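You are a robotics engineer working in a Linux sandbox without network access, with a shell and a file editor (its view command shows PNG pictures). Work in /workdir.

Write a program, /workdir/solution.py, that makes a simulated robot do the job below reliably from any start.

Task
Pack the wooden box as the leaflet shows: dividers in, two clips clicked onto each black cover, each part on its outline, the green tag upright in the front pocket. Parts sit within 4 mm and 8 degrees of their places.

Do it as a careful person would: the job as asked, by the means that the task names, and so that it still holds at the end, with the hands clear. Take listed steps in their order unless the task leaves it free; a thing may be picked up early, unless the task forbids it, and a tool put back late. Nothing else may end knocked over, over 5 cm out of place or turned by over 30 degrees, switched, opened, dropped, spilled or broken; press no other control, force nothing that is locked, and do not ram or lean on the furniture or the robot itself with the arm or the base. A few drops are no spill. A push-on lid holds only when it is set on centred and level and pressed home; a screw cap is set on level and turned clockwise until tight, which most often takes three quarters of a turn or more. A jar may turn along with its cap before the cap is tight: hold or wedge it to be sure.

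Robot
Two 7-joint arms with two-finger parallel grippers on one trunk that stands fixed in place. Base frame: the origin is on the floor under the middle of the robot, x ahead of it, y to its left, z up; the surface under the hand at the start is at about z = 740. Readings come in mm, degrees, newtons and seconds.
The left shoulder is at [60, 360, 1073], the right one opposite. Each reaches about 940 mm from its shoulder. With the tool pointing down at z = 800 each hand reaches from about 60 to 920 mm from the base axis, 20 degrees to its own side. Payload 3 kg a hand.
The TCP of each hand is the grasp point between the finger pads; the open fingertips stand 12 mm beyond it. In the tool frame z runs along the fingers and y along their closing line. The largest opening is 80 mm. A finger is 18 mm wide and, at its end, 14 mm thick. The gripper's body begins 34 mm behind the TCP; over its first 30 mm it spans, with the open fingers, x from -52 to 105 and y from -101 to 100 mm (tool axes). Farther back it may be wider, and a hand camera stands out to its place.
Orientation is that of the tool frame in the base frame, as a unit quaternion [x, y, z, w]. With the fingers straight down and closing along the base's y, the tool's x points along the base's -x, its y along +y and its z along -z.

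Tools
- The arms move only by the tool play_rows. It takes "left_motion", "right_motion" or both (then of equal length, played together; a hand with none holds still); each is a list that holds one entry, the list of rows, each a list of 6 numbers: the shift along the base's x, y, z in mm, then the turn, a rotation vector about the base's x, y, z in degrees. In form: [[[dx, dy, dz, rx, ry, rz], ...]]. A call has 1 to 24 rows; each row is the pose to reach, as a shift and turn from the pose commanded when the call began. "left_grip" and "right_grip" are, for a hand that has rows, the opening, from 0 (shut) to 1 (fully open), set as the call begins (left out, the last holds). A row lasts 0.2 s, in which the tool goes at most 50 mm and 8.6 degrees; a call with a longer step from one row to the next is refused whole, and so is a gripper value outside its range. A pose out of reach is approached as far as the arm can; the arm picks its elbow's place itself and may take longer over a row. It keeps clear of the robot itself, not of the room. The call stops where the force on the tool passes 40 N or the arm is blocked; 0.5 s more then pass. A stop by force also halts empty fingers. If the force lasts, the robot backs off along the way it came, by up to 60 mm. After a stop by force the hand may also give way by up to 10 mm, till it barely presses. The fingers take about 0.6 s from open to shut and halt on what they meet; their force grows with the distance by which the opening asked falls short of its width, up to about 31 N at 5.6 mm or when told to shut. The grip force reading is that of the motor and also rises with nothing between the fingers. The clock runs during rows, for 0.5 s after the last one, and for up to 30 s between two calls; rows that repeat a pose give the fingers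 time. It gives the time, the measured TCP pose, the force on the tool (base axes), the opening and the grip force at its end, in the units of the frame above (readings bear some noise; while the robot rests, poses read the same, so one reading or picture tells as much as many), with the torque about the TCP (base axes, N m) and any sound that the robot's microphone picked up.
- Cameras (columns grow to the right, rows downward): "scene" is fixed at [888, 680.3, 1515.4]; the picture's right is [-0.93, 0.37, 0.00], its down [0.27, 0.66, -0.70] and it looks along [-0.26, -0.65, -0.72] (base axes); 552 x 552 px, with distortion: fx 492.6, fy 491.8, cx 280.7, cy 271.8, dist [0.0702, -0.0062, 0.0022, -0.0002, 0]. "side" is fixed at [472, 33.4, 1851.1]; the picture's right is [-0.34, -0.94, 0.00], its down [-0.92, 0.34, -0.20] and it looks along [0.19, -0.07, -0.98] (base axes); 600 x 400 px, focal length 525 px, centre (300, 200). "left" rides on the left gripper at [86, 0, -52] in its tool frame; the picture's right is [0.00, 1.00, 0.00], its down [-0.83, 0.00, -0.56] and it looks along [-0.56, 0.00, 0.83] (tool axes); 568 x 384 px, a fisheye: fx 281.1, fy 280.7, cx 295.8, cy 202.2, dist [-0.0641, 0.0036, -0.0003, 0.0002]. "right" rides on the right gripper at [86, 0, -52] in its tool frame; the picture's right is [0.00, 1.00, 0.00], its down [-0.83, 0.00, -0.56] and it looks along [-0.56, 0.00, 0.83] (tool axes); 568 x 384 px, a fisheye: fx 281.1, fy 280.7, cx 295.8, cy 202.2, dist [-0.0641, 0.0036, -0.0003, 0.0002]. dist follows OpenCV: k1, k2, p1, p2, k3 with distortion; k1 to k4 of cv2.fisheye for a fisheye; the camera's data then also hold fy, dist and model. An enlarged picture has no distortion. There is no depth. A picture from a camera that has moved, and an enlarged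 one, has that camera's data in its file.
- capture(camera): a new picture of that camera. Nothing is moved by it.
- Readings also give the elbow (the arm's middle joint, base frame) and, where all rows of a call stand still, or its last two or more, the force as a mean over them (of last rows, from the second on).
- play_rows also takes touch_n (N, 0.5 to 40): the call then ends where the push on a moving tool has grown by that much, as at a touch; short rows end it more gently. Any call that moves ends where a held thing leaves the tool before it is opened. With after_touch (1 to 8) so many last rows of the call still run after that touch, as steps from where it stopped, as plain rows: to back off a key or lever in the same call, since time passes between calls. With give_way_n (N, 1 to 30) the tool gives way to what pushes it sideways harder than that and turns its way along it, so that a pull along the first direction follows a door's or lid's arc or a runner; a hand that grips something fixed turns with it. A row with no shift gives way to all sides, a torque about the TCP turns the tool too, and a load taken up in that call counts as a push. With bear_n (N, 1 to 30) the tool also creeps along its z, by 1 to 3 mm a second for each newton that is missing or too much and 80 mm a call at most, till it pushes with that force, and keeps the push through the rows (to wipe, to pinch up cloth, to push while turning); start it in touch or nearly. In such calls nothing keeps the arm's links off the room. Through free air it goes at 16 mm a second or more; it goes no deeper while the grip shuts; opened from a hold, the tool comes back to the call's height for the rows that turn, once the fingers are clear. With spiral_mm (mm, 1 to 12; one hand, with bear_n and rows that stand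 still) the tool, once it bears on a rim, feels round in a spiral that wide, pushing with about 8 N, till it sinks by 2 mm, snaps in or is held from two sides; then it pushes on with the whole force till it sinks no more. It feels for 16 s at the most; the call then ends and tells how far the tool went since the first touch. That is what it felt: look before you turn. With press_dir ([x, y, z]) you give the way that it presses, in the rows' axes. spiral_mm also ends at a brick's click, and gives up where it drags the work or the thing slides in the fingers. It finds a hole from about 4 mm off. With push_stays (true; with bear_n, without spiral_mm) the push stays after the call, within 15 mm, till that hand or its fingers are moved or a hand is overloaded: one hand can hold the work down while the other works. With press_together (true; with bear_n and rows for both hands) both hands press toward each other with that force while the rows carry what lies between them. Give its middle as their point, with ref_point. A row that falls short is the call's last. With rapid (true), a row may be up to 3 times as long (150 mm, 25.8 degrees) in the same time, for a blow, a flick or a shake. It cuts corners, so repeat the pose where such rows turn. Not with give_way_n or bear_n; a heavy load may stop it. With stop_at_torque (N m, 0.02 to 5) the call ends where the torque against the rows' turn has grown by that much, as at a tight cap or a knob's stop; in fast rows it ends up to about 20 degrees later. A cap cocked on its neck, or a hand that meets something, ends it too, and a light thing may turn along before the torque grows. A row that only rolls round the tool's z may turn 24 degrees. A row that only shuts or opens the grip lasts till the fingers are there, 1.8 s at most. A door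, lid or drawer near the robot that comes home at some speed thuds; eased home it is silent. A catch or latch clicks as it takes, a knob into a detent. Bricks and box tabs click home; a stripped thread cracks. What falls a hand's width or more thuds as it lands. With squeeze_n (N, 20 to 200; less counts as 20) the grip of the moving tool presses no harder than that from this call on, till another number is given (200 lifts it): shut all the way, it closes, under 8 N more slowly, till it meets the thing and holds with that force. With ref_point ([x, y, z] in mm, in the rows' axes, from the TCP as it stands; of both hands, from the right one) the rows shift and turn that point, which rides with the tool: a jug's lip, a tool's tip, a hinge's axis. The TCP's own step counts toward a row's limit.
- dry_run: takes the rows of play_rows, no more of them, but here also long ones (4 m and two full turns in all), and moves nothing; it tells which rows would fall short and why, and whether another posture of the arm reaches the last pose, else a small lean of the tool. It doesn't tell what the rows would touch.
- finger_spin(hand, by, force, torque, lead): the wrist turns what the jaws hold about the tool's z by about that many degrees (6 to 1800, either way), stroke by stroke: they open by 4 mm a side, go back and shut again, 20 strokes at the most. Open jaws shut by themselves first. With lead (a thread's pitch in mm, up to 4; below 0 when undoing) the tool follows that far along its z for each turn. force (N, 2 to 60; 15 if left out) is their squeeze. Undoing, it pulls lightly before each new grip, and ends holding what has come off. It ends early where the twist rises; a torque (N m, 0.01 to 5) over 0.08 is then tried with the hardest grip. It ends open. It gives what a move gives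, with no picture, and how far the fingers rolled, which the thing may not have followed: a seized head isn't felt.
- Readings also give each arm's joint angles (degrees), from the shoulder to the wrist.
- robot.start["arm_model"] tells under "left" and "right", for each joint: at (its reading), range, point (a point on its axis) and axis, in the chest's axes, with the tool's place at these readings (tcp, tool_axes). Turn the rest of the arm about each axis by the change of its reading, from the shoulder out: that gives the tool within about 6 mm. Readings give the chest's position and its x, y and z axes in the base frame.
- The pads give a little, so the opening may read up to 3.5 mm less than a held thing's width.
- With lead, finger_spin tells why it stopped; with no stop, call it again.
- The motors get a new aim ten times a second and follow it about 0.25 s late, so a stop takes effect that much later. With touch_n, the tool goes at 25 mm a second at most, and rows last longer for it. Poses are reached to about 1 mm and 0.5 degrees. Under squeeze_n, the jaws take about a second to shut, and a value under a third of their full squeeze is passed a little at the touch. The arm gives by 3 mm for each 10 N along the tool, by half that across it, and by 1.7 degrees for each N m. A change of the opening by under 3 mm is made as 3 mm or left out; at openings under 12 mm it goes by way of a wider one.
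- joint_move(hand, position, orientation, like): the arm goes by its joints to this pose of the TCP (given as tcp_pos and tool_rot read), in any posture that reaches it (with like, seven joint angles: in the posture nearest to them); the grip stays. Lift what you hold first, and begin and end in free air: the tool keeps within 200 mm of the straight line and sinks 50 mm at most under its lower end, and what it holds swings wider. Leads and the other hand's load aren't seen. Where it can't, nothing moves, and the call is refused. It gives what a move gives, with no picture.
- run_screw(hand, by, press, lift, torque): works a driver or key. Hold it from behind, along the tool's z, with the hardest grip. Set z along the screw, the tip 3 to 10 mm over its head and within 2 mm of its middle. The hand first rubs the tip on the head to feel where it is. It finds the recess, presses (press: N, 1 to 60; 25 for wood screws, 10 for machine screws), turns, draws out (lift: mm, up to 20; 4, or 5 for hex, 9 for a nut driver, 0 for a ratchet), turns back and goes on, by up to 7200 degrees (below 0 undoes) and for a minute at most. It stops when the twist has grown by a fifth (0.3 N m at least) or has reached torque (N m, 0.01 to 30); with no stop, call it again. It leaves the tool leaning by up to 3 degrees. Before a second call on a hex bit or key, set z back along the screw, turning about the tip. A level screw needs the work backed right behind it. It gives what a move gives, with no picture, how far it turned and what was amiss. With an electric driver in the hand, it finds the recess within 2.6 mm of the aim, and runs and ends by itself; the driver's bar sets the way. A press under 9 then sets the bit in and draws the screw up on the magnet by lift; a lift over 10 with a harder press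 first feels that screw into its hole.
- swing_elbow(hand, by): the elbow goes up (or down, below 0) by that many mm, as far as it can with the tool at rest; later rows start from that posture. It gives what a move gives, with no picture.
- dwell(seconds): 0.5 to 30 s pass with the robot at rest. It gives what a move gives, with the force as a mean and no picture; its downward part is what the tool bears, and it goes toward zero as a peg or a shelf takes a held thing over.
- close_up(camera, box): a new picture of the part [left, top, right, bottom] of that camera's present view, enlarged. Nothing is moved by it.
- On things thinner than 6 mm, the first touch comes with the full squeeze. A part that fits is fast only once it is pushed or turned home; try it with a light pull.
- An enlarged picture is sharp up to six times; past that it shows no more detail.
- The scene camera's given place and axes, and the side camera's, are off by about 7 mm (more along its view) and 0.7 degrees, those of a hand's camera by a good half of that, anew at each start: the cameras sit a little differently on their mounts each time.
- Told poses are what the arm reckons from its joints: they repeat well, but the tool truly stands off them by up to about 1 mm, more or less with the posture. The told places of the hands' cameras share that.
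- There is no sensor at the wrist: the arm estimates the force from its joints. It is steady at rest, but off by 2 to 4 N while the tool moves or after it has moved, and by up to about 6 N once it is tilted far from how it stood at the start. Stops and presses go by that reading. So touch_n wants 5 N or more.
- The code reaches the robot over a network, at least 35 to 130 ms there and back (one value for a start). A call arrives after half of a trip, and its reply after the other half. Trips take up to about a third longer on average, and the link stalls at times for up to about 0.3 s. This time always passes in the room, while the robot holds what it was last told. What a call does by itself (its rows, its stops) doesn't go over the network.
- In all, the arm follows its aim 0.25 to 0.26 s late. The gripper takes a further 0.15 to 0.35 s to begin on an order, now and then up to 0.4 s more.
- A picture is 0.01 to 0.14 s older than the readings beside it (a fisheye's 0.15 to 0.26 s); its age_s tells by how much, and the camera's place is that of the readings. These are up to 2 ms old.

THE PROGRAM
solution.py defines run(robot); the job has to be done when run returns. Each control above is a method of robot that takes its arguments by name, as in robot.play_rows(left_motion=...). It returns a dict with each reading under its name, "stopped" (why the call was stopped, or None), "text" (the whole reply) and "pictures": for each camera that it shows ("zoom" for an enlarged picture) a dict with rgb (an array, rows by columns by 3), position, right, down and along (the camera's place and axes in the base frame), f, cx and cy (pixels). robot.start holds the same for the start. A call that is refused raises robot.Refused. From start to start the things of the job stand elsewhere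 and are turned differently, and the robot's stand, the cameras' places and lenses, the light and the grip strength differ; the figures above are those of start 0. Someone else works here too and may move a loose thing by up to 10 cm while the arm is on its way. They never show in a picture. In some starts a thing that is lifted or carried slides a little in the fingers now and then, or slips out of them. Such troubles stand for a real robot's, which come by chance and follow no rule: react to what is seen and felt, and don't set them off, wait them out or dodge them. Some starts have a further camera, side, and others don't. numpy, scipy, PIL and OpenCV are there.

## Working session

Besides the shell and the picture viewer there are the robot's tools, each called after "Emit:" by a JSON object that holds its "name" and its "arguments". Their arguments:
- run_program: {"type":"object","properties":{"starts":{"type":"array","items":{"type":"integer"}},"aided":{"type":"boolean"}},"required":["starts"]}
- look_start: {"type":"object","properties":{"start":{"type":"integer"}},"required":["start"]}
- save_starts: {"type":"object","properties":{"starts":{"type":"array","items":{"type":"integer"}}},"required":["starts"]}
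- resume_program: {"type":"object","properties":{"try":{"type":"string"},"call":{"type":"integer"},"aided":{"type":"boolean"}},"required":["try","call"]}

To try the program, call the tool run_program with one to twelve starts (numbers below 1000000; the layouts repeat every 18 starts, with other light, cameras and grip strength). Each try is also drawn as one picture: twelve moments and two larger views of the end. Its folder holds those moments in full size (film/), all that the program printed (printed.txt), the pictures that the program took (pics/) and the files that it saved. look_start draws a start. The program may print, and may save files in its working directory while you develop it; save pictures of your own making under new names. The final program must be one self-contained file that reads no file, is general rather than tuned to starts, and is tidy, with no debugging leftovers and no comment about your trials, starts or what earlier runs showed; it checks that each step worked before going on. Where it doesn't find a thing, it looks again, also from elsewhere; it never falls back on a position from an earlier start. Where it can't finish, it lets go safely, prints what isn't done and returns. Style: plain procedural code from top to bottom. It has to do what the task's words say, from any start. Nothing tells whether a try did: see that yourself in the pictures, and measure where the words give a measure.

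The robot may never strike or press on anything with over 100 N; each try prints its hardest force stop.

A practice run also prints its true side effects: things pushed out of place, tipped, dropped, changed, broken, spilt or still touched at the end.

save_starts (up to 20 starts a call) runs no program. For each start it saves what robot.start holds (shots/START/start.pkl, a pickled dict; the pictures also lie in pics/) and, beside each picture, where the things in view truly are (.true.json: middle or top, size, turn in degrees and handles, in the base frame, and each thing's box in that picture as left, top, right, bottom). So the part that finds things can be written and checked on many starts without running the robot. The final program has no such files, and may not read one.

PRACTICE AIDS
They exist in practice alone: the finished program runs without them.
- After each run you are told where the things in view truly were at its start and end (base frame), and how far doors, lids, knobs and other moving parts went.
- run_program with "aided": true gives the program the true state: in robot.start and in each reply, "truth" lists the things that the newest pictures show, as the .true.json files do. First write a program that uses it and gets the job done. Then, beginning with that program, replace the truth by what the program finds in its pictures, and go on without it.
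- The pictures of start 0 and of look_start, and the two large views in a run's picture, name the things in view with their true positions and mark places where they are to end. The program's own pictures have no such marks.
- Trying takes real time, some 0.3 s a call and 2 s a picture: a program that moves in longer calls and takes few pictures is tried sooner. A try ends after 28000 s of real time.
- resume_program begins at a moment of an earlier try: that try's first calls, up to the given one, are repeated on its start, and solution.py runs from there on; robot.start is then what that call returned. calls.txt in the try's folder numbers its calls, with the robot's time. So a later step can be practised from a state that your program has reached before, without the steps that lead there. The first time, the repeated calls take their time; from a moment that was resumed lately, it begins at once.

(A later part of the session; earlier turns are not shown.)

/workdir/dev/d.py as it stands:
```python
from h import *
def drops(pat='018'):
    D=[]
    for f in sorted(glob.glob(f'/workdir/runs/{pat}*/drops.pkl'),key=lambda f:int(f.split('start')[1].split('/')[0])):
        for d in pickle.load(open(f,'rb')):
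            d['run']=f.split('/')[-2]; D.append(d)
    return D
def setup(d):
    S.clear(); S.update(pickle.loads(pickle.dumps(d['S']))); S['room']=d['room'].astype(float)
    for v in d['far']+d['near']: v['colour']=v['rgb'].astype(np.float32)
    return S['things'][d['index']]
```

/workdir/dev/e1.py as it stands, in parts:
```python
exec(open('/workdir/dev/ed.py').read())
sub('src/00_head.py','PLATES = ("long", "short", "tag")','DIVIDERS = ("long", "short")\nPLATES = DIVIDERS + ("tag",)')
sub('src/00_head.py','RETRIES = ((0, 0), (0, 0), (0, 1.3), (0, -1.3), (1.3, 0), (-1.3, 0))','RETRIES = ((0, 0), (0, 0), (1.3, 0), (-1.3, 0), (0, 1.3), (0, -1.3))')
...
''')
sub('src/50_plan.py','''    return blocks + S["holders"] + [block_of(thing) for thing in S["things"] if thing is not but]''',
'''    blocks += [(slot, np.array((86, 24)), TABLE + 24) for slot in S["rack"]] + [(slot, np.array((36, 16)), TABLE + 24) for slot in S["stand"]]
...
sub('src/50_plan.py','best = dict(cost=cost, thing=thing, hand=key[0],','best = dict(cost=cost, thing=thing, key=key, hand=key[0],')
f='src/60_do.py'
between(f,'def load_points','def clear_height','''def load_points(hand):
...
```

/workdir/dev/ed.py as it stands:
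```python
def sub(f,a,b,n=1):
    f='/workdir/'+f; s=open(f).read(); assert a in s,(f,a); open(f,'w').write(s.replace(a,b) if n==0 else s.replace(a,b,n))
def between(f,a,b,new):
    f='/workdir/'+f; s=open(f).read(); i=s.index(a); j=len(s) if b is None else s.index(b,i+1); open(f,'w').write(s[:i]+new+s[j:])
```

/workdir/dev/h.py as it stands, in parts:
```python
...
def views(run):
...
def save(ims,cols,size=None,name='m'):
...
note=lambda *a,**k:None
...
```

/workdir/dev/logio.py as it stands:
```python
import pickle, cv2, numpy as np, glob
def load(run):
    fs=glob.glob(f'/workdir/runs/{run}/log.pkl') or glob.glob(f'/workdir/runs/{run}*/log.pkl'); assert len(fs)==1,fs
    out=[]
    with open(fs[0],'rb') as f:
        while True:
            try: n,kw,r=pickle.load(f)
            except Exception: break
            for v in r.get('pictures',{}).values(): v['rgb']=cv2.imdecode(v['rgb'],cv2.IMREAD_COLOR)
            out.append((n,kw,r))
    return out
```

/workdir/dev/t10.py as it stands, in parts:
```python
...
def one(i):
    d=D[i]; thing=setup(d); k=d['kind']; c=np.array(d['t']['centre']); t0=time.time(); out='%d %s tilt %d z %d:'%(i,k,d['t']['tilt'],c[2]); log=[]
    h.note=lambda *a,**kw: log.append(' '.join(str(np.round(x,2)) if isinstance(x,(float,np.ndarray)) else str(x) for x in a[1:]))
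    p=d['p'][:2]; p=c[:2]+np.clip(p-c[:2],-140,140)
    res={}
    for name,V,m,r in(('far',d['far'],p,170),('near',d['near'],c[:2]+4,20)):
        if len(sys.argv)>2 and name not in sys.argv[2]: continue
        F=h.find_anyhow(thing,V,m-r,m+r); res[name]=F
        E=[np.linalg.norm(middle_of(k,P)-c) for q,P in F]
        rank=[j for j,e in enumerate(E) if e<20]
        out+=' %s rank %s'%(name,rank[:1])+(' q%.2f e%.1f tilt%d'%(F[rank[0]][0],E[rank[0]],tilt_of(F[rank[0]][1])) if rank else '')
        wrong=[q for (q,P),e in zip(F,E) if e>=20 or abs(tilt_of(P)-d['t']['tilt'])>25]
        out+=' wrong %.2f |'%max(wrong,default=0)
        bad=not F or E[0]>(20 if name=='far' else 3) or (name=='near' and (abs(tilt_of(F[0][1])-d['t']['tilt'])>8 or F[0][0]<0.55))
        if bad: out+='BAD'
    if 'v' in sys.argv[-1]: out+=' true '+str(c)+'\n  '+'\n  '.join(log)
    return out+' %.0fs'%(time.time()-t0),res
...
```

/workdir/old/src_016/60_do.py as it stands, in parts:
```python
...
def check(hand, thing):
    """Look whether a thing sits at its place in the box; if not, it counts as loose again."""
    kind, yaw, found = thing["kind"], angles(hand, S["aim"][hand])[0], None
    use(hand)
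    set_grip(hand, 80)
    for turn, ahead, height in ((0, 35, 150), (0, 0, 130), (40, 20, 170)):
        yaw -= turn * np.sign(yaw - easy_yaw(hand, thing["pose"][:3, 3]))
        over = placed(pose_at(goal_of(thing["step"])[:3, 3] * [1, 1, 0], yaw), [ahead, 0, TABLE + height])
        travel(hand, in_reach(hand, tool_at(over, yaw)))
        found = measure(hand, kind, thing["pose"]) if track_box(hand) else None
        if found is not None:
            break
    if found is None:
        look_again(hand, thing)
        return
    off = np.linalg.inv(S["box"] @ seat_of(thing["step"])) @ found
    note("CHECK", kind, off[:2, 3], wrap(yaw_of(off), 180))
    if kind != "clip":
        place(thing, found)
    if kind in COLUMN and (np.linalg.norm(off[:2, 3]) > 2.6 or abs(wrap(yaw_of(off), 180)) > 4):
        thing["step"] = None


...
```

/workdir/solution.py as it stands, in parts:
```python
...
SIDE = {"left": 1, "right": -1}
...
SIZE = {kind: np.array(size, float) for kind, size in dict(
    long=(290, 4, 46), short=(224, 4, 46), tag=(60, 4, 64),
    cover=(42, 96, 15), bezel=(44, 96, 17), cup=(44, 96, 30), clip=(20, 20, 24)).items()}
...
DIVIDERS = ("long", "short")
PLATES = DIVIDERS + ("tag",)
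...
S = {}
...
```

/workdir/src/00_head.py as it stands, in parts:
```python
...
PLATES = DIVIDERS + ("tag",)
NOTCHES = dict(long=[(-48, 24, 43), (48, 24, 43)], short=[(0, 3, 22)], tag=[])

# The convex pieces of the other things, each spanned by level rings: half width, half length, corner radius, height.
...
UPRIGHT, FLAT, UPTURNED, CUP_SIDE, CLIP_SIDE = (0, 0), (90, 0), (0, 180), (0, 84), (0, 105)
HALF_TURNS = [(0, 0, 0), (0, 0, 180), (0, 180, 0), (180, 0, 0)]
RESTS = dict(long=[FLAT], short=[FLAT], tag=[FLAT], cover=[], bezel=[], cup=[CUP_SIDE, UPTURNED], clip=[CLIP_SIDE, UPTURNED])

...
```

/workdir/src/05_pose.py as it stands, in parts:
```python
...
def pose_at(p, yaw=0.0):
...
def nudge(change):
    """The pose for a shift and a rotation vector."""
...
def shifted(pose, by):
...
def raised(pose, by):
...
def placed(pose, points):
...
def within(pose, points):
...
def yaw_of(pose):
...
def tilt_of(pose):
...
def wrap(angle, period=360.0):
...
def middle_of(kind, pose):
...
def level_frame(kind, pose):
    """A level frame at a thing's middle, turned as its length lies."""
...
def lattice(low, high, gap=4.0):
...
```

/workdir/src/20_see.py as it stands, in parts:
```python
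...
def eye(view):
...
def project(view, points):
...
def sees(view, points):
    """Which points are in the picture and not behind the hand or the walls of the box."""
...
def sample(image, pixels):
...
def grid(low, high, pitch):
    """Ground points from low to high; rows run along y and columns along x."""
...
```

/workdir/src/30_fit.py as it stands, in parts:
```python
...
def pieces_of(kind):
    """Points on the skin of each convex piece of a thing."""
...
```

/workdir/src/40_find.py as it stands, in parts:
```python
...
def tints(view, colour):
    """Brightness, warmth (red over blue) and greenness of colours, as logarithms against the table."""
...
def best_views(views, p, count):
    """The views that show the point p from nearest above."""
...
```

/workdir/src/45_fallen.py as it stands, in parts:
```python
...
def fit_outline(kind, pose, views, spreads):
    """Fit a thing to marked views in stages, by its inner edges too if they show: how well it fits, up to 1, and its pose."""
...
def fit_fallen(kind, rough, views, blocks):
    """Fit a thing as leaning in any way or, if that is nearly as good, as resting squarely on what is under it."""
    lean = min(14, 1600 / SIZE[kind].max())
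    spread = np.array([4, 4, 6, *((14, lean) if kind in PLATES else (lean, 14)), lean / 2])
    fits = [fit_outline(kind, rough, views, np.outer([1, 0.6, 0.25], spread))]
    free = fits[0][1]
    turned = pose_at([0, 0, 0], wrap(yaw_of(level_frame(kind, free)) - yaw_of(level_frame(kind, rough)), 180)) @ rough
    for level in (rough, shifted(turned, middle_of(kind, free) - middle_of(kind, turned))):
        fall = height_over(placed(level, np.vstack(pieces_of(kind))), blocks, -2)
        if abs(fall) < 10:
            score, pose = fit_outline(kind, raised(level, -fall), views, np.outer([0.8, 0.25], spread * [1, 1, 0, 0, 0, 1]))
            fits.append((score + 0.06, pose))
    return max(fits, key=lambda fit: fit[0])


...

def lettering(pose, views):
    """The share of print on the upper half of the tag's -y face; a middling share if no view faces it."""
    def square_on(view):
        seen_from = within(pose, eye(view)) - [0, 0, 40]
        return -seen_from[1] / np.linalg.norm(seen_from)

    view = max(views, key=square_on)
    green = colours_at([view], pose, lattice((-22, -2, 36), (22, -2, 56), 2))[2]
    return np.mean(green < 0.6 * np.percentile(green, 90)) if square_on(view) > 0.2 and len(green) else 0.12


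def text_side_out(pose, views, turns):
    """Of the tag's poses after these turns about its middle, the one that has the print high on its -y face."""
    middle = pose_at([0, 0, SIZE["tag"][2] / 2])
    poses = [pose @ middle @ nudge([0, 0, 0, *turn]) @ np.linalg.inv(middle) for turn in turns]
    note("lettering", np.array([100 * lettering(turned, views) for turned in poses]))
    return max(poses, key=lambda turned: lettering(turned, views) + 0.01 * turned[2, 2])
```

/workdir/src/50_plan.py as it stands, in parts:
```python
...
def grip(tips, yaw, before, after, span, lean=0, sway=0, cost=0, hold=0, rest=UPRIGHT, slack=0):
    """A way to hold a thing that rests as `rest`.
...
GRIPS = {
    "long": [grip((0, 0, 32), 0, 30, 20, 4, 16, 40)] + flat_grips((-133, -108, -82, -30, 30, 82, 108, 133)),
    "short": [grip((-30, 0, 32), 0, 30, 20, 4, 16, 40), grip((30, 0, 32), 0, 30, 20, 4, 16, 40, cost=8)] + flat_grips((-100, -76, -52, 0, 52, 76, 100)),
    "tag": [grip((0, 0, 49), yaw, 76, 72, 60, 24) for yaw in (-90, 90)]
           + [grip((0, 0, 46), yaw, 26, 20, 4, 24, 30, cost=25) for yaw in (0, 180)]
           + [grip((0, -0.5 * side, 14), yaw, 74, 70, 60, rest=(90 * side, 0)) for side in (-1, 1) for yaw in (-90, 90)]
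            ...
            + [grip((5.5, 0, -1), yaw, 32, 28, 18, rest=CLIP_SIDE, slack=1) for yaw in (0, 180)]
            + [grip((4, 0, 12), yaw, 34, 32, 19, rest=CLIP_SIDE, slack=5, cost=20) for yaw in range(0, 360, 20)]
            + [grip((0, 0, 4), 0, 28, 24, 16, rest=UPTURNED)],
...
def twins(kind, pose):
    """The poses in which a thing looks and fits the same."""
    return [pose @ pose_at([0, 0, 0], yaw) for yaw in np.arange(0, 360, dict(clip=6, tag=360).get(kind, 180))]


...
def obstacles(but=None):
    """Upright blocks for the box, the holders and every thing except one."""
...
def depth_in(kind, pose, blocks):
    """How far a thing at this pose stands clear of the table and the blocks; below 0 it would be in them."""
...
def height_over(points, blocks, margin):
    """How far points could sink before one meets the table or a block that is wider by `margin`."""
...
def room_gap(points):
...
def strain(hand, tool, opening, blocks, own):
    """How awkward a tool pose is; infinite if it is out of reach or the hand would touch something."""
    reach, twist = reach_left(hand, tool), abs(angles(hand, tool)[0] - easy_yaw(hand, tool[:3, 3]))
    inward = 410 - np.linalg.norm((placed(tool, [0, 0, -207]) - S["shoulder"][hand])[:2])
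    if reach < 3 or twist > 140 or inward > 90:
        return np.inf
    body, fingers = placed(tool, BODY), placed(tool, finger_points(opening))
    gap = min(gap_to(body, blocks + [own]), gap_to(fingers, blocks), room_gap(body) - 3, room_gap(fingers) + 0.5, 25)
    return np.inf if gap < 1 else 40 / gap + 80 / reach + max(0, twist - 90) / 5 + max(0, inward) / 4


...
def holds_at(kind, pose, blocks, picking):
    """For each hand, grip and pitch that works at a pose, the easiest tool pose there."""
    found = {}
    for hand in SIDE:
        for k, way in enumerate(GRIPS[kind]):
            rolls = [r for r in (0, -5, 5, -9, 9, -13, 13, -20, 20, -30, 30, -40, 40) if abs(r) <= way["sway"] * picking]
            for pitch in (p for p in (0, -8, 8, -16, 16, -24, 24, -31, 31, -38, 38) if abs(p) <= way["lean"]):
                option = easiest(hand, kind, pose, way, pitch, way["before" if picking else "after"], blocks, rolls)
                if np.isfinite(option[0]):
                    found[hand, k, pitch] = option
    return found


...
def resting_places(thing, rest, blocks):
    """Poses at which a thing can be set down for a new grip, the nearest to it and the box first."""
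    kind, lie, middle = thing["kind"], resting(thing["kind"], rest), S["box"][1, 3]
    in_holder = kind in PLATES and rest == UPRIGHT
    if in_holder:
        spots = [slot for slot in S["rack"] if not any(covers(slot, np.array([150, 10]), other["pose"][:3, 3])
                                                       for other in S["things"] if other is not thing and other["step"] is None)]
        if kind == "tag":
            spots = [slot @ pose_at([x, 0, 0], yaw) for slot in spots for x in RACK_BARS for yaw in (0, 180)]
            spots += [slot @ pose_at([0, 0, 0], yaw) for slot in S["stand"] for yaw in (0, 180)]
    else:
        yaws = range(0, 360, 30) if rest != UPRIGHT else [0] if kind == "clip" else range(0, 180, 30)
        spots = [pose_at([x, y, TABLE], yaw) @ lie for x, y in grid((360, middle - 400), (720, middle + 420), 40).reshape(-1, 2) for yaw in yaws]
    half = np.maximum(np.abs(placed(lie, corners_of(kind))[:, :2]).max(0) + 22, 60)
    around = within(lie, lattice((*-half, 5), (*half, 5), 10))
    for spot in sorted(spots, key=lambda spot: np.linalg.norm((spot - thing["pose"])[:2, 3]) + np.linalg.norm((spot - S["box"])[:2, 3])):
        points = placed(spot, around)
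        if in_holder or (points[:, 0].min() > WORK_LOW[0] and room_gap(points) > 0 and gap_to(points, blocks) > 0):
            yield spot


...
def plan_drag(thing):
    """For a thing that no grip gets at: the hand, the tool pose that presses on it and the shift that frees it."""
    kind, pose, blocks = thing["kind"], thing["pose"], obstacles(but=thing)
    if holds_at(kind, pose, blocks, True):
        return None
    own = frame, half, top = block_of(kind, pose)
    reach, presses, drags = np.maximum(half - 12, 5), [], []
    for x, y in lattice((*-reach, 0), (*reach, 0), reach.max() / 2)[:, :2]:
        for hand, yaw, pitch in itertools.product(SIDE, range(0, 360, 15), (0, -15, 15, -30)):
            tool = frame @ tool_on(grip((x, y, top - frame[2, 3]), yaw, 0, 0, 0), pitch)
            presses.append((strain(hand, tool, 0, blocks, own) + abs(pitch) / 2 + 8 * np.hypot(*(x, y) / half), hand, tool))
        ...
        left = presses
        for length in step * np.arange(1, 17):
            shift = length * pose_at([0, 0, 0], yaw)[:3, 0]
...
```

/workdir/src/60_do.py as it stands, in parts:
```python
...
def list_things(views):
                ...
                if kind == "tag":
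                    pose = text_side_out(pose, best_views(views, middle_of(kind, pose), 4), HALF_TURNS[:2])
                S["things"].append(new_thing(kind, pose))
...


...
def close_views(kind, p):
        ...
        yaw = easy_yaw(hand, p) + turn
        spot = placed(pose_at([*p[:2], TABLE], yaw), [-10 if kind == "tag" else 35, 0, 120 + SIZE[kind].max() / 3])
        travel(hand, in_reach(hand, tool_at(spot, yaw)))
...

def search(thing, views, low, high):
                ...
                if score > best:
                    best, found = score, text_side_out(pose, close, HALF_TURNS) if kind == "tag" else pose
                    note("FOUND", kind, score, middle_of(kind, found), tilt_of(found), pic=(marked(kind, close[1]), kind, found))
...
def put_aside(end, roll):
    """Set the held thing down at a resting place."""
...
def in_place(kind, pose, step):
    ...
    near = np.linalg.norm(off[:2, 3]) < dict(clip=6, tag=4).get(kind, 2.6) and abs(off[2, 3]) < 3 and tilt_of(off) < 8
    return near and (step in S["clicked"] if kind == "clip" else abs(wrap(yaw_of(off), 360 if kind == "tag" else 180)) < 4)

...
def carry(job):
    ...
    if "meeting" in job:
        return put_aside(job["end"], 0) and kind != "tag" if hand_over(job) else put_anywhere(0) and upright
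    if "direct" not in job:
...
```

View /workdir/dev/m.png

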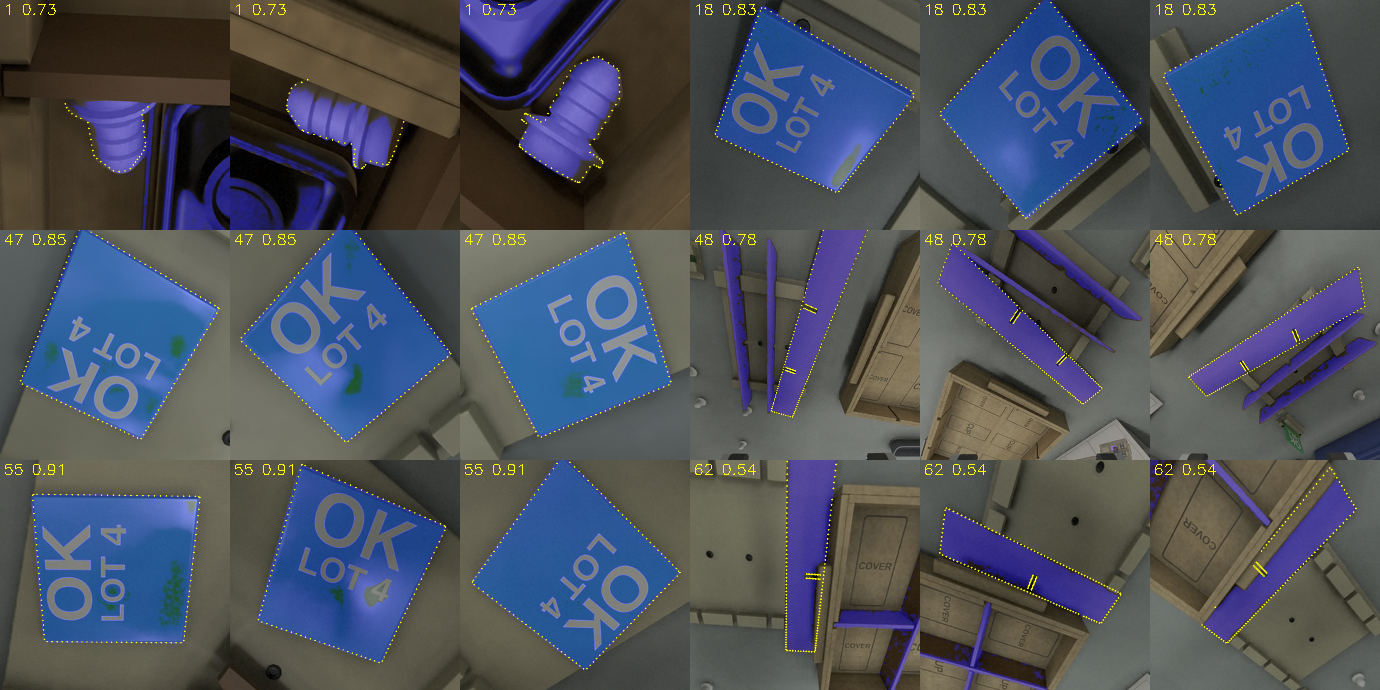

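```bash
cd /workdir && python - <<'EOF'
import sys; sys.path.insert(0,'/workdir/dev')
from ed import *
f='src/50_plan.py'
sub(f,'''room_gap(body) - 3, room_gap(fingers) + 0.5, 25)
    return np.inf if gap < 1 else''','''room_gap(body) - 3, 25)
    return np.inf if gap < 1 or room_gap(fingers) < 0.5 else''')
sub(f,'yaw, 34, 32, 19,','yaw, 31, 30, 19,')
EOF
cd dev; python - <<'EOF'
from d import *
import h
D=drops(); R=pickle.load(open('/tmp/res_near.pkl','rb')); ims=[]
for i,d in enumerate(D):
    if d['kind'] in DIVIDERS and d['t']['tilt']>60:
        thing=setup(d); k=d['kind']; F=R[i]['near']; P=F[0][1]
        print(i,k,d['t']['tilt'],[('%.2f'%q,int(np.degrees(np.arccos(np.clip(Q[:3,2]@P[:3,2],-1,1))))) for q,Q in F[:5]])
        for v in d['near']:
            g=grid((-160,-12),(160,58),0.4)[::-1]; pts=placed(P,np.dstack([g[...,0],np.full(g.shape[:2],2*np.sign(P[2,1])),g[...,1]]))
            im=sample(v['colour'],project(v,pts))*(0.5+0.5*sees(v,pts))[...,None]; ims.append(255*(im/255)**0.6)
save(ims,2,600)
EOF
```

```text
48 long 90 [('0.78', 0), ('0.78', 0), ('0.78', 0), ('0.78', 0), ('0.74', 175)]
62 short 90 [('0.54', 0), ('0.54', 0), ('0.54', 0), ('0.54', 0), ('0.54', 0)]
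```

View /workdir/dev/m.png

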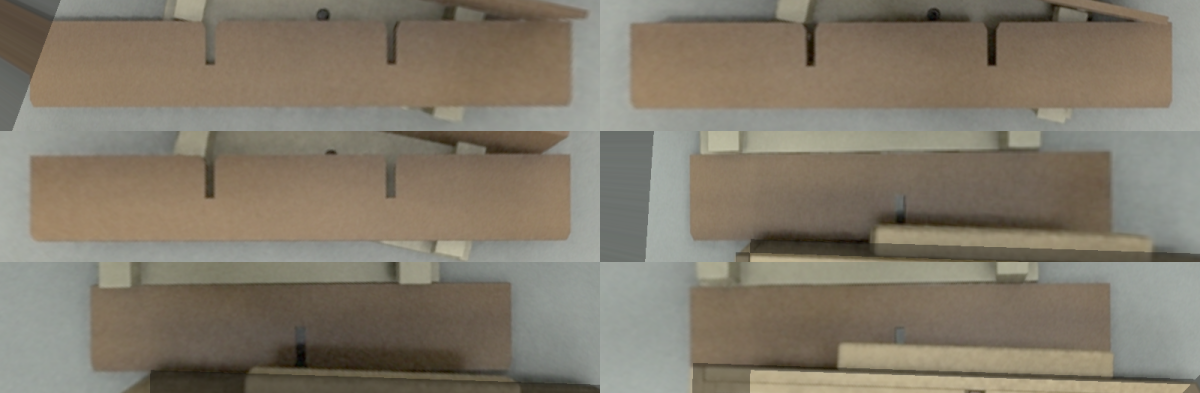

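```bash
cd /workdir && python - <<'EOF'
import sys; sys.path.insert(0,'/workdir/dev')
from ed import *
f='src/45_fallen.py'
between(f,'def text_side_out',None,'''def notching(kind, pose, views):
    """How much the places of a divider's notches differ in colour from the board to both sides."""
    spots, steps = np.array([(x, 0, z) for x, low, high in NOTCHES[kind] for z in range(low + 2, high)]), [0.0]
    for view in views:
        points = np.array([placed(pose, spots + [aside, 0, 0]) for aside in (0, -7, 7)])
        colours = np.log(sample(view["colour"], project(view, points)) + 6)
        steps += list(np.abs(colours[1:] - colours[0]).sum(2).min(0)[sees(view, points[0])])
    return np.mean(steps)


def right_way_round(kind, pose, views, turns):
    """Of a plate's poses after these turns about its middle, the one that has its print or notches where the views show them."""
    middle = pose_at([0, 0, SIZE[kind][2] / 2])
    poses = [pose @ middle @ nudge([0, 0, 0, *turn]) @ np.linalg.inv(middle) for turn in turns]
    cues = [lettering(turned, views) + 0.01 * turned[2, 2] if kind == "tag" else notching(kind, turned, views) + turned[2, 2] for turned in poses]
    note("way round", kind, 100 * np.array(cues))
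    return poses[np.argmax(cues)]
''')
f='src/60_do.py'
sub(f,'text_side_out(pose, best_views','right_way_round(kind, pose, best_views')
sub(f,'text_side_out(pose, close, HALF_TURNS) if kind == "tag" else pose','right_way_round(kind, pose, close, HALF_TURNS) if kind in PLATES else pose')
sub('src/50_plan.py','''    found = {}
    for hand in SIDE:
        for k, way in enumerate(GRIPS[kind]):
''','''    found, trapped = {}, kind in PLATES and tilt_of(pose) > 70 and depth_in(kind, raised(pose, 4), blocks) < -2.5
    for hand in () if trapped else SIDE:
        for k, way in enumerate(GRIPS[kind]):
''')
EOF
cd dev; python - <<'EOF'
from d import *
import h
h.note=lambda *a,**k: print('   ',*a)
D=drops(); R=pickle.load(open('/tmp/res_near.pkl','rb')); ims=[]
for i,d in enumerate(D):
    if d['kind'] in PLATES and (d['kind']=='tag' or d['t']['tilt']>20):
        thing=setup(d); k=d['kind']; P=R[i]['near'][0][1]; print(i,k,d['t']['tilt'],tilt_of(P).round(),end='')
        Q=right_way_round(k,P,d['near'],HALF_TURNS)
EOF
OMP_NUM_THREADS=1 timeout 500 python t13.py "[1,6,11,15,18,29,47,48,62,65]"
```

```text
9 tag 0 0.0    way round tag [42.9  36.97 16.    7.3 ]
18 tag 90 89.0    way round tag [12.01 37.96 11.99 26.86]
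28 tag 0 0.0    way round tag [13.   42.5  11.   14.02]
37 tag 0 0.0    way round tag [44.08 45.66  5.32  5.32]
47 tag 90 89.0    way round tag [12.01  6.73 11.99 47.02]
48 long 90 90.0    way round long [281.75 281.75   4.75   4.75]
55 tag 90 90.0    way round tag [12.    3.56 12.   51.78]
61 tag 0 0.0    way round tag [47.25 13.    7.7  11.  ]
62 short 90 90.0    way round short [95.75 95.75  6.56  6.56]
68 tag 0 2.0    way round tag [66.22 42.9  99.   37.74]
81 tag 91 90.0    way round tag [12.   50.2  12.   18.97]
1 clip tilt 105 z 758 box [-126.  -17.]: | NONE 21s
6 cup tilt 0 z 765 box [ 8. 58.]: | R g1 p0 r0 direct c57 1s
11 clip tilt 65 z 762 box [-67. -96.]: | NONE 20s
15 cup tilt 0 z 765 box [-0. 54.]: | L g1 p0 r0 direct c50 1s
18 tag tilt 90 z 753 box [-69. 409.]: | L g10 p0 r0 aside(547,318) c154 | L g6 p0 r0 over>R g1 (621,229) c63 | L g0 p0 r0 direct c7 1s
29 clip tilt 105 z 748 box [-180.  239.]: | L g2 p0 r0 aside(525,356) c121 | L g1 p0 r0 over>R g0 (440,266) c61 | L g0 p0 r0 direct c16 5s
47 tag tilt 90 z 748 box [-335.   -1.]: | L g6 p0 r0 aside(512,287) c136 | R g6 p0 r0 over>L g1 (621,330) c67 | L g1 p0 r0 direct c5 1s
48 long tilt 90 z 762 box [-246.  -23.]: | L g4 p0 r0 aside(459,84) c136 | R g12 p0 r0 over>L g0 (694,230) c70 | L g0 p0 r0 direct c8 1s
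62 short tilt 90 z 742 box [-178.   41.]: | NONE 5s
65 clip tilt 105 z 754 box [-267.  106.]: | L g11 p0 r0 aside(530,240) c150 | R g1 p0 r0 over>L g0 (520,246) c67 | L g0 p0 r0 direct c6 5s
0 direct
```

```bash
cd /workdir/dev; python - <<'EOF'
from d import *
import h
D=drops(); R=pickle.load(open('/tmp/res_near.pkl','rb'))
def cue(pose,view):
    so=within(pose,eye(view))-[0,0,40]; so=-so[1]/np.linalg.norm(so)
    out=[]
    for z0,z1 in((36,56),(8,28)):
        pts=[placed(pose,lattice((-20+dx,-2,z0),(17+dx,-2,z1),1.5)) for dx in(0,3)]
        g=[tints(view,sample(view['colour'],project(view,p)[None])[0]) for p in pts]
        ok=sees(view,pts[0]); out.append(np.abs(g[0][2]-g[1][2])[ok].mean()/np.percentile(g[0][2][ok],90) if ok.any() else -1)
    return '%.2f:%d/%d'%(so,100*out[0],100*out[1]) if so>0.15 else ''
for i,d in enumerate(D):
    if d['kind']=='tag':
        thing=setup(d); P=R[i]['near'][0][1]; Q=right_way_round('tag',P,d['near']+d['far'],HALF_TURNS if tilt_of(P)>45 else HALF_TURNS[:2])
        print(i,d['t']['tilt'],'A',*[cue(Q,v) for v in d['near']+d['far']],' | B',*[cue(Q@pose_at([0,0,0],180),v) for v in d['near']+d['far']])
for run in sorted(glob.glob('/workdir/runs/016*'))[:12]:
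    run=run.split('/')[-1]; L,V=views(run); st=pickle.load(open(sorted(glob.glob(f'/workdir/runs/{run}/state*'))[0],'rb')); S.update({k:st[k] for k in('grey','mount','box','things')})
    P=[t['pose'] for t in S['things'] if t['kind']=='tag'][0]; W=best_views(V[:12],middle_of('tag',P),4)
    print(run,'A',*[cue(P,v) for v in W],' | B',*[cue(P@pose_at([0,0,0],180),v) for v in W])
d=D[62]; thing=setup(d); S['things']=[t for t in S['things'] if t is thing or not t.get('gone')]; thing['pose']=P=R[62]['near'][0][1]; B=obstacles(but=thing)
fr=level_frame('short',P); print(yaw_of(fr),yaw_of(S['box']))
for s in range(-260,161,30):
    Q=shifted(P,fr[:3,0]*s*np.sign(fr[0,0])); print(s,depth_in('short',raised(Q,2),B).round(1),len(holds_at('short',Q,B,True)),end='; ')
EOF
```

```text
9 0 A 0.44:47/12 0.39:50/13      | B   0.42:38/4 0.42:33/6 0.39:35/6 0.38:34/7
18 90 A 0.82:41/6 0.97:42/9 0.93:40/6 0.93:29/5 0.79:27/5 0.77:29/5  | B      
28 0 A  0.33:40/8  0.38:28/5    | B      
37 0 A  0.17:40/6 0.24:44/8 0.44:32/7 0.52:31/7   | B 0.35:42/10     
47 90 A 0.96:40/6 0.98:39/7 0.98:39/4 0.92:29/2 0.81:27/2 0.94:29/3  | B      
55 90 A 0.96:37/7 0.97:38/11 0.95:41/6 0.92:28/4 0.76:25/4 0.85:29/4  | B      
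61 0 A  0.18:39/9 0.19:40/8 0.51:32/7 0.54:27/5 0.21:21/7  | B 0.33:40/9     
68 0 A 0.35:45/-7       | B   0.31:42/14  0.45:33/10 
81 91 A 0.94:30/4 0.92:37/6 0.91:36/8 0.83:29/3 0.68:24/3 0.83:26/3  | B      
016_start126 A 0.44:30/4 0.43:25/4 0.34:10/3 0.65:24/4  | B    
016_start127 A 0.42:30/5 0.41:26/4 0.32:13/5 0.64:23/3  | B    
016_start128 A 0.42:31/5 0.41:27/6 0.32:14/6 0.65:25/3  | B    
016_start129 A 0.53:27/4 0.53:28/3 0.42:14/3 0.70:22/3  | B    
016_start130 A 0.43:32/5 0.35:21/6 0.65:27/4 0.26:11/4  | B    
016_start131 A 0.43:31/5 0.35:18/4 0.65:25/4 0.26:9/3  | B    
016_start132 A 0.55:30/3 0.49:23/3 0.71:22/2 0.38:10/2  | B    
016_start133 A 0.43:31/7 0.42:28/8 0.33:15/7 0.65:26/4  | B    
016_start134 A 0.43:33/8 0.37:24/7 0.37:22/7 0.65:26/6  | B    
016_start135 A 0.43:33/5 0.38:25/3 0.36:23/7 0.66:27/4  | B    
016_start136 A 0.43:29/4 0.42:28/3 0.33:15/4 0.64:26/3  | B    
016_start137 A 0.45:32/6 0.40:27/7 0.38:23/8 0.65:28/7  | B    
-179.1269500972787 -87.25241963299044
-260 0.4 8; -230 0.4 0; -200 -6.6 0; -170 -7.0 0; -140 -7.0 0; -110 -6.9 0; -80 -6.9 0; -50 -7.0 0; -20 -7.0 0; 10 -6.9 0; 40 -6.9 0; 70 -5.9 0; 100 -5.0 0; 130 -4.0 0; 160 -1.7 0; 
```

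```bash
cd /workdir/dev; python - <<'EOF'
from d import *
D=drops(); R=pickle.load(open('/tmp/res_near.pkl','rb')); ims=[]
for i in (9,37,61):
    d=D[i]; setup(d); P=R[i]['near'][0][1]
    for Q in (P,P@pose_at([0,0,0],180)):
        so=lambda v:-(within(Q,eye(v))-[0,0,40])[1]/np.linalg.norm(within(Q,eye(v))-[0,0,40])
        v=max(d['near']+d['far'],key=so); g=grid((-40,-5),(40,75),0.4)[::-1]
        im=sample(v['colour'],project(v,placed(Q,np.dstack([g[...,0],np.full(g.shape[:2],-2),g[...,1]])))); ims.append(255*(im/255)**0.6)
save(ims,6)
EOF
```

```text
(no output)
```

View /workdir/dev/m.png

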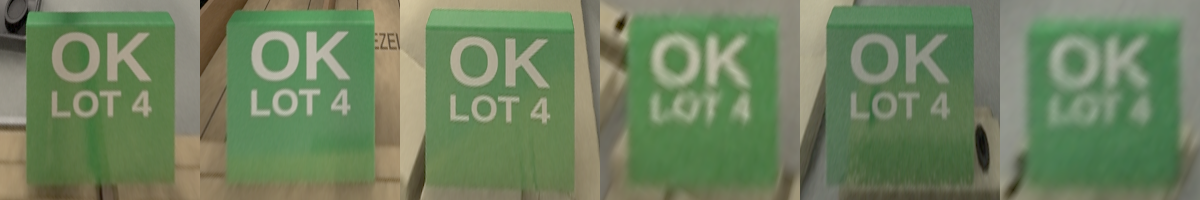

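```bash
cd /workdir && python - <<'EOF'
import sys; sys.path.insert(0,'/workdir/dev')
from ed import *
f='src/45_fallen.py'
between(f,'def lettering',None,'''def patterned(kind, pose, views):
    """How much the colour changes from spot to spot where a plate has its print or its notches."""
    areas = [PRINT] if kind == "tag" else [((x - 5, 0, low), (x + 5, 0, high)) for x, low, high in NOTCHES[kind]]
    spots, steps = np.vstack([lattice(*area, 1.5) for area in areas]), [0.0]
    for view in views:
        points = np.array([placed(pose, spots + [aside, 0, 0]) for aside in (-1.5, 1.5)])
        colours = np.log(sample(view["colour"], project(view, points)) + 6)
        steps += list(np.abs(colours[0] - colours[1]).sum(1)[sees(view, points[0])])
    return np.mean(steps)


def right_way_up(kind, pose, views):
    """A pose turned over if it is that of a lying plate whose print or notches show at the other edge."""
    if kind not in PLATES or tilt_of(pose) < 45:
        return pose
    note("way up", kind, *[patterned(kind, turned, views) for turned in (pose, pose @ nudge([0, 0, SIZE[kind][2], 0, 180, 0]))])
    return max(pose, pose @ nudge([0, 0, SIZE[kind][2], 0, 180, 0]), key=lambda turned: patterned(kind, turned, views))
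''')
sub(f,'''        fall = height_over(placed(level, np.vstack(pieces_of(kind))), blocks, -2)
''','''        points = placed(level, np.vstack(pieces_of(kind)))
        fall = height_over(points, [block for block in blocks if block[2] < points[:, 2].min() + 10], -2)
''')
sub(f,'''    fits = [fit_outline(kind, rough, views, np.outer([1, 0.6, 0.25], spread))]
    free = fits[0][1]
''','''    score, free = fit_outline(kind, rough, views, np.outer([1, 0.6, 0.25], spread))
    fits = [(score, raised(free, np.clip(-depth_in(kind, free, []), 0, 3)))]
''')
f='src/60_do.py'
sub(f,'''                if kind == "tag":
                    pose = right_way_round(kind, pose, best_views(views, middle_of(kind, pose), 4), HALF_TURNS[:2])
''','')
sub(f,'right_way_round(kind, pose, close, HALF_TURNS) if kind in PLATES else pose','right_way_up(kind, pose, close)')
sub(f,'[-10 if kind == "tag" else 35, 0,','[35, 0,')
sub(f,'put_aside(job["end"], 0) and kind != "tag" if','put_aside(job["end"], 0) if')
sub(f,'abs(wrap(yaw_of(off), 360 if kind == "tag" else 180))','abs(wrap(yaw_of(off), 180))')
sub('src/00_head.py','HALF_TURNS = [(0, 0, 0), (0, 0, 180), (0, 180, 0), (180, 0, 0)]\n','')
sub('src/00_head.py','''short=[(0, 3, 22)], tag=[])
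''','''short=[(0, 3, 22)])
PRINT = ((-19, 0, 36), (19, 0, 56))
''')
f='src/50_plan.py'
between(f,'    "tag": [grip','    "cover"','''    "tag": [grip((0, 0, 49), 90, 76, 72, 60, 24), grip((0, 0, 46), 0, 26, 20, 4, 24, 30, cost=25)]
           + [grip((0, -0.5, 14), yaw, 74, 70, 60, rest=FLAT) for yaw in (-90, 90)]
           + [grip((0, -0.5, 32), yaw, 76, 74, 64, rest=FLAT, cost=10) for yaw in (0, 180)],
''')
sub(f,'dict(clip=6, tag=360).get(kind, 180)','6 if kind == "clip" else 180')
sub(f,'''RACK_BARS for yaw in (0, 180)]
            spots += [slot @ pose_at([0, 0, 0], yaw) for slot in S["stand"] for yaw in (0, 180)]''','''RACK_BARS] + S["stand"]''')
sub(f,'slot @ pose_at([x, 0, 0], yaw) for slot in spots','slot @ pose_at([x, 0, 0]) for slot in spots')
sub(f,'np.arange(1, 17)','np.arange(1, 21)')
EOF
cd dev; sed -i 's/if len(sys.argv)>2 and name not in sys.argv\[2\]: continue/if len(sys.argv)>2 and name not in sys.argv[2]: continue/; s/F=h.find_anyhow(thing,V,m-r,m+r); res\[name\]=F/F=h.find_anyhow(thing,V,m-r,m+r); F=[(q,right_way_up(k,P,V) if j==0 else P) for j,(q,P) in enumerate(F)]; res[name]=F/' t10.py
python - <<'EOF'
from d import *
D=drops(); print([i for i,d in enumerate(D) if d['kind'] in PLATES])
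EOF
OMP_NUM_THREADS=1 timeout 560 python t10.py "[i for i,d in enumerate(D) if d['kind'] in PLATES]" near
```

```text
[9, 18, 28, 37, 47, 48, 49, 50, 55, 56, 61, 62, 68, 76, 81]
9 tag tilt 0 z 830: near rank [0] q1.01 e0.5 tilt0 wrong 0.60 | 8s
18 tag tilt 90 z 753: near rank [0] q0.83 e0.8 tilt89 wrong 0.43 | 9s
28 tag tilt 0 z 778: near rank [0] q0.79 e0.7 tilt0 wrong 0.37 | 10s
37 tag tilt 0 z 792: near rank [0] q0.86 e0.7 tilt0 wrong 0.25 | 10s
47 tag tilt 90 z 748: near rank [0] q0.85 e1.5 tilt90 wrong 0.43 | 9s
48 long tilt 90 z 762: near rank [0] q0.78 e0.6 tilt89 wrong 0.65 | 20s
49 short tilt 3 z 781: near rank [0] q0.87 e0.7 tilt3 wrong 0.76 | 11s
50 short tilt 0 z 773: near rank [0] q0.92 e0.5 tilt0 wrong 0.85 | 13s
55 tag tilt 90 z 748: near rank [0] q0.91 e0.3 tilt90 wrong 0.36 | 10s
56 short tilt 0 z 783: near rank [0] q0.71 e1.2 tilt0 wrong 0.25 | 13s
61 tag tilt 0 z 792: near rank [0] q0.92 e0.5 tilt0 wrong 0.39 | 9s
62 short tilt 90 z 742: near rank [0] q0.58 e1.1 tilt89 wrong 0.52 | 15s
68 tag tilt 0 z 792: near rank [0] q0.80 e1.6 tilt1 wrong 0.56 | 7s
76 short tilt 8 z 806: near rank [0] q0.95 e18.2 tilt3 wrong 0.69 |BAD 13s
81 tag tilt 91 z 813: near rank [0] q0.90 e0.8 tilt89 wrong 0.61 | 10s
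```

```bash
cd /workdir; ls; ls dev runs | head -120; wc -l src/*.py
```

```text
dev
old
pics
runs
shots
solution.py
src
start0
dev:
an.sh
ba.py
base.py
build.py
cal.pkl
d.py
devtail.py
e1.py
ed.py
exp_head.py
geo.py
h.py
lay.py
lg.py
logio.py
m.png
m2.png
mont.py
nt.sh
rec.py
rul.py
t.py
t1.py
t10.py
t11.py
t12.py
t13.py
t2.py
t3.py
t4.py
t5.py
t6.py
t7.py
t8.py
t9.py
x1.py
x2.py

runs:
002_start0
003_start0
004_start0
005_start0
006_start0
006_start9
007_start6
008_start0
009_start0
010_start0
011_start0
012_start1
012_start11
012_start14
012_start16
012_start2
012_start3
012_start4
012_start5
012_start6
012_start8
013_start11
014_start11
015_start108
015_start109
015_start110
015_start111
015_start112
015_start113
015_start114
015_start115
015_start116
015_start123
015_start124
015_start125
016_start126
016_start127
016_start128
016_start129
016_start130
016_start131
016_start132
016_start133
016_start134
016_start135
016_start136
016_start137
017_start0
018_start0
018_start1
018_start12
018_start13
018_start14
018_start2
018_start4
018_start5
018_start7
018_start9
   85 src/00_head.py
   98 src/05_pose.py
  121 src/10_arm.py
  109 src/20_see.py
  196 src/30_fit.py
  213 src/40_find.py
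  115 src/45_fallen.py
  286 src/50_plan.py
  621 src/60_do.py
   47 src/70_run.py
 1891 total
```

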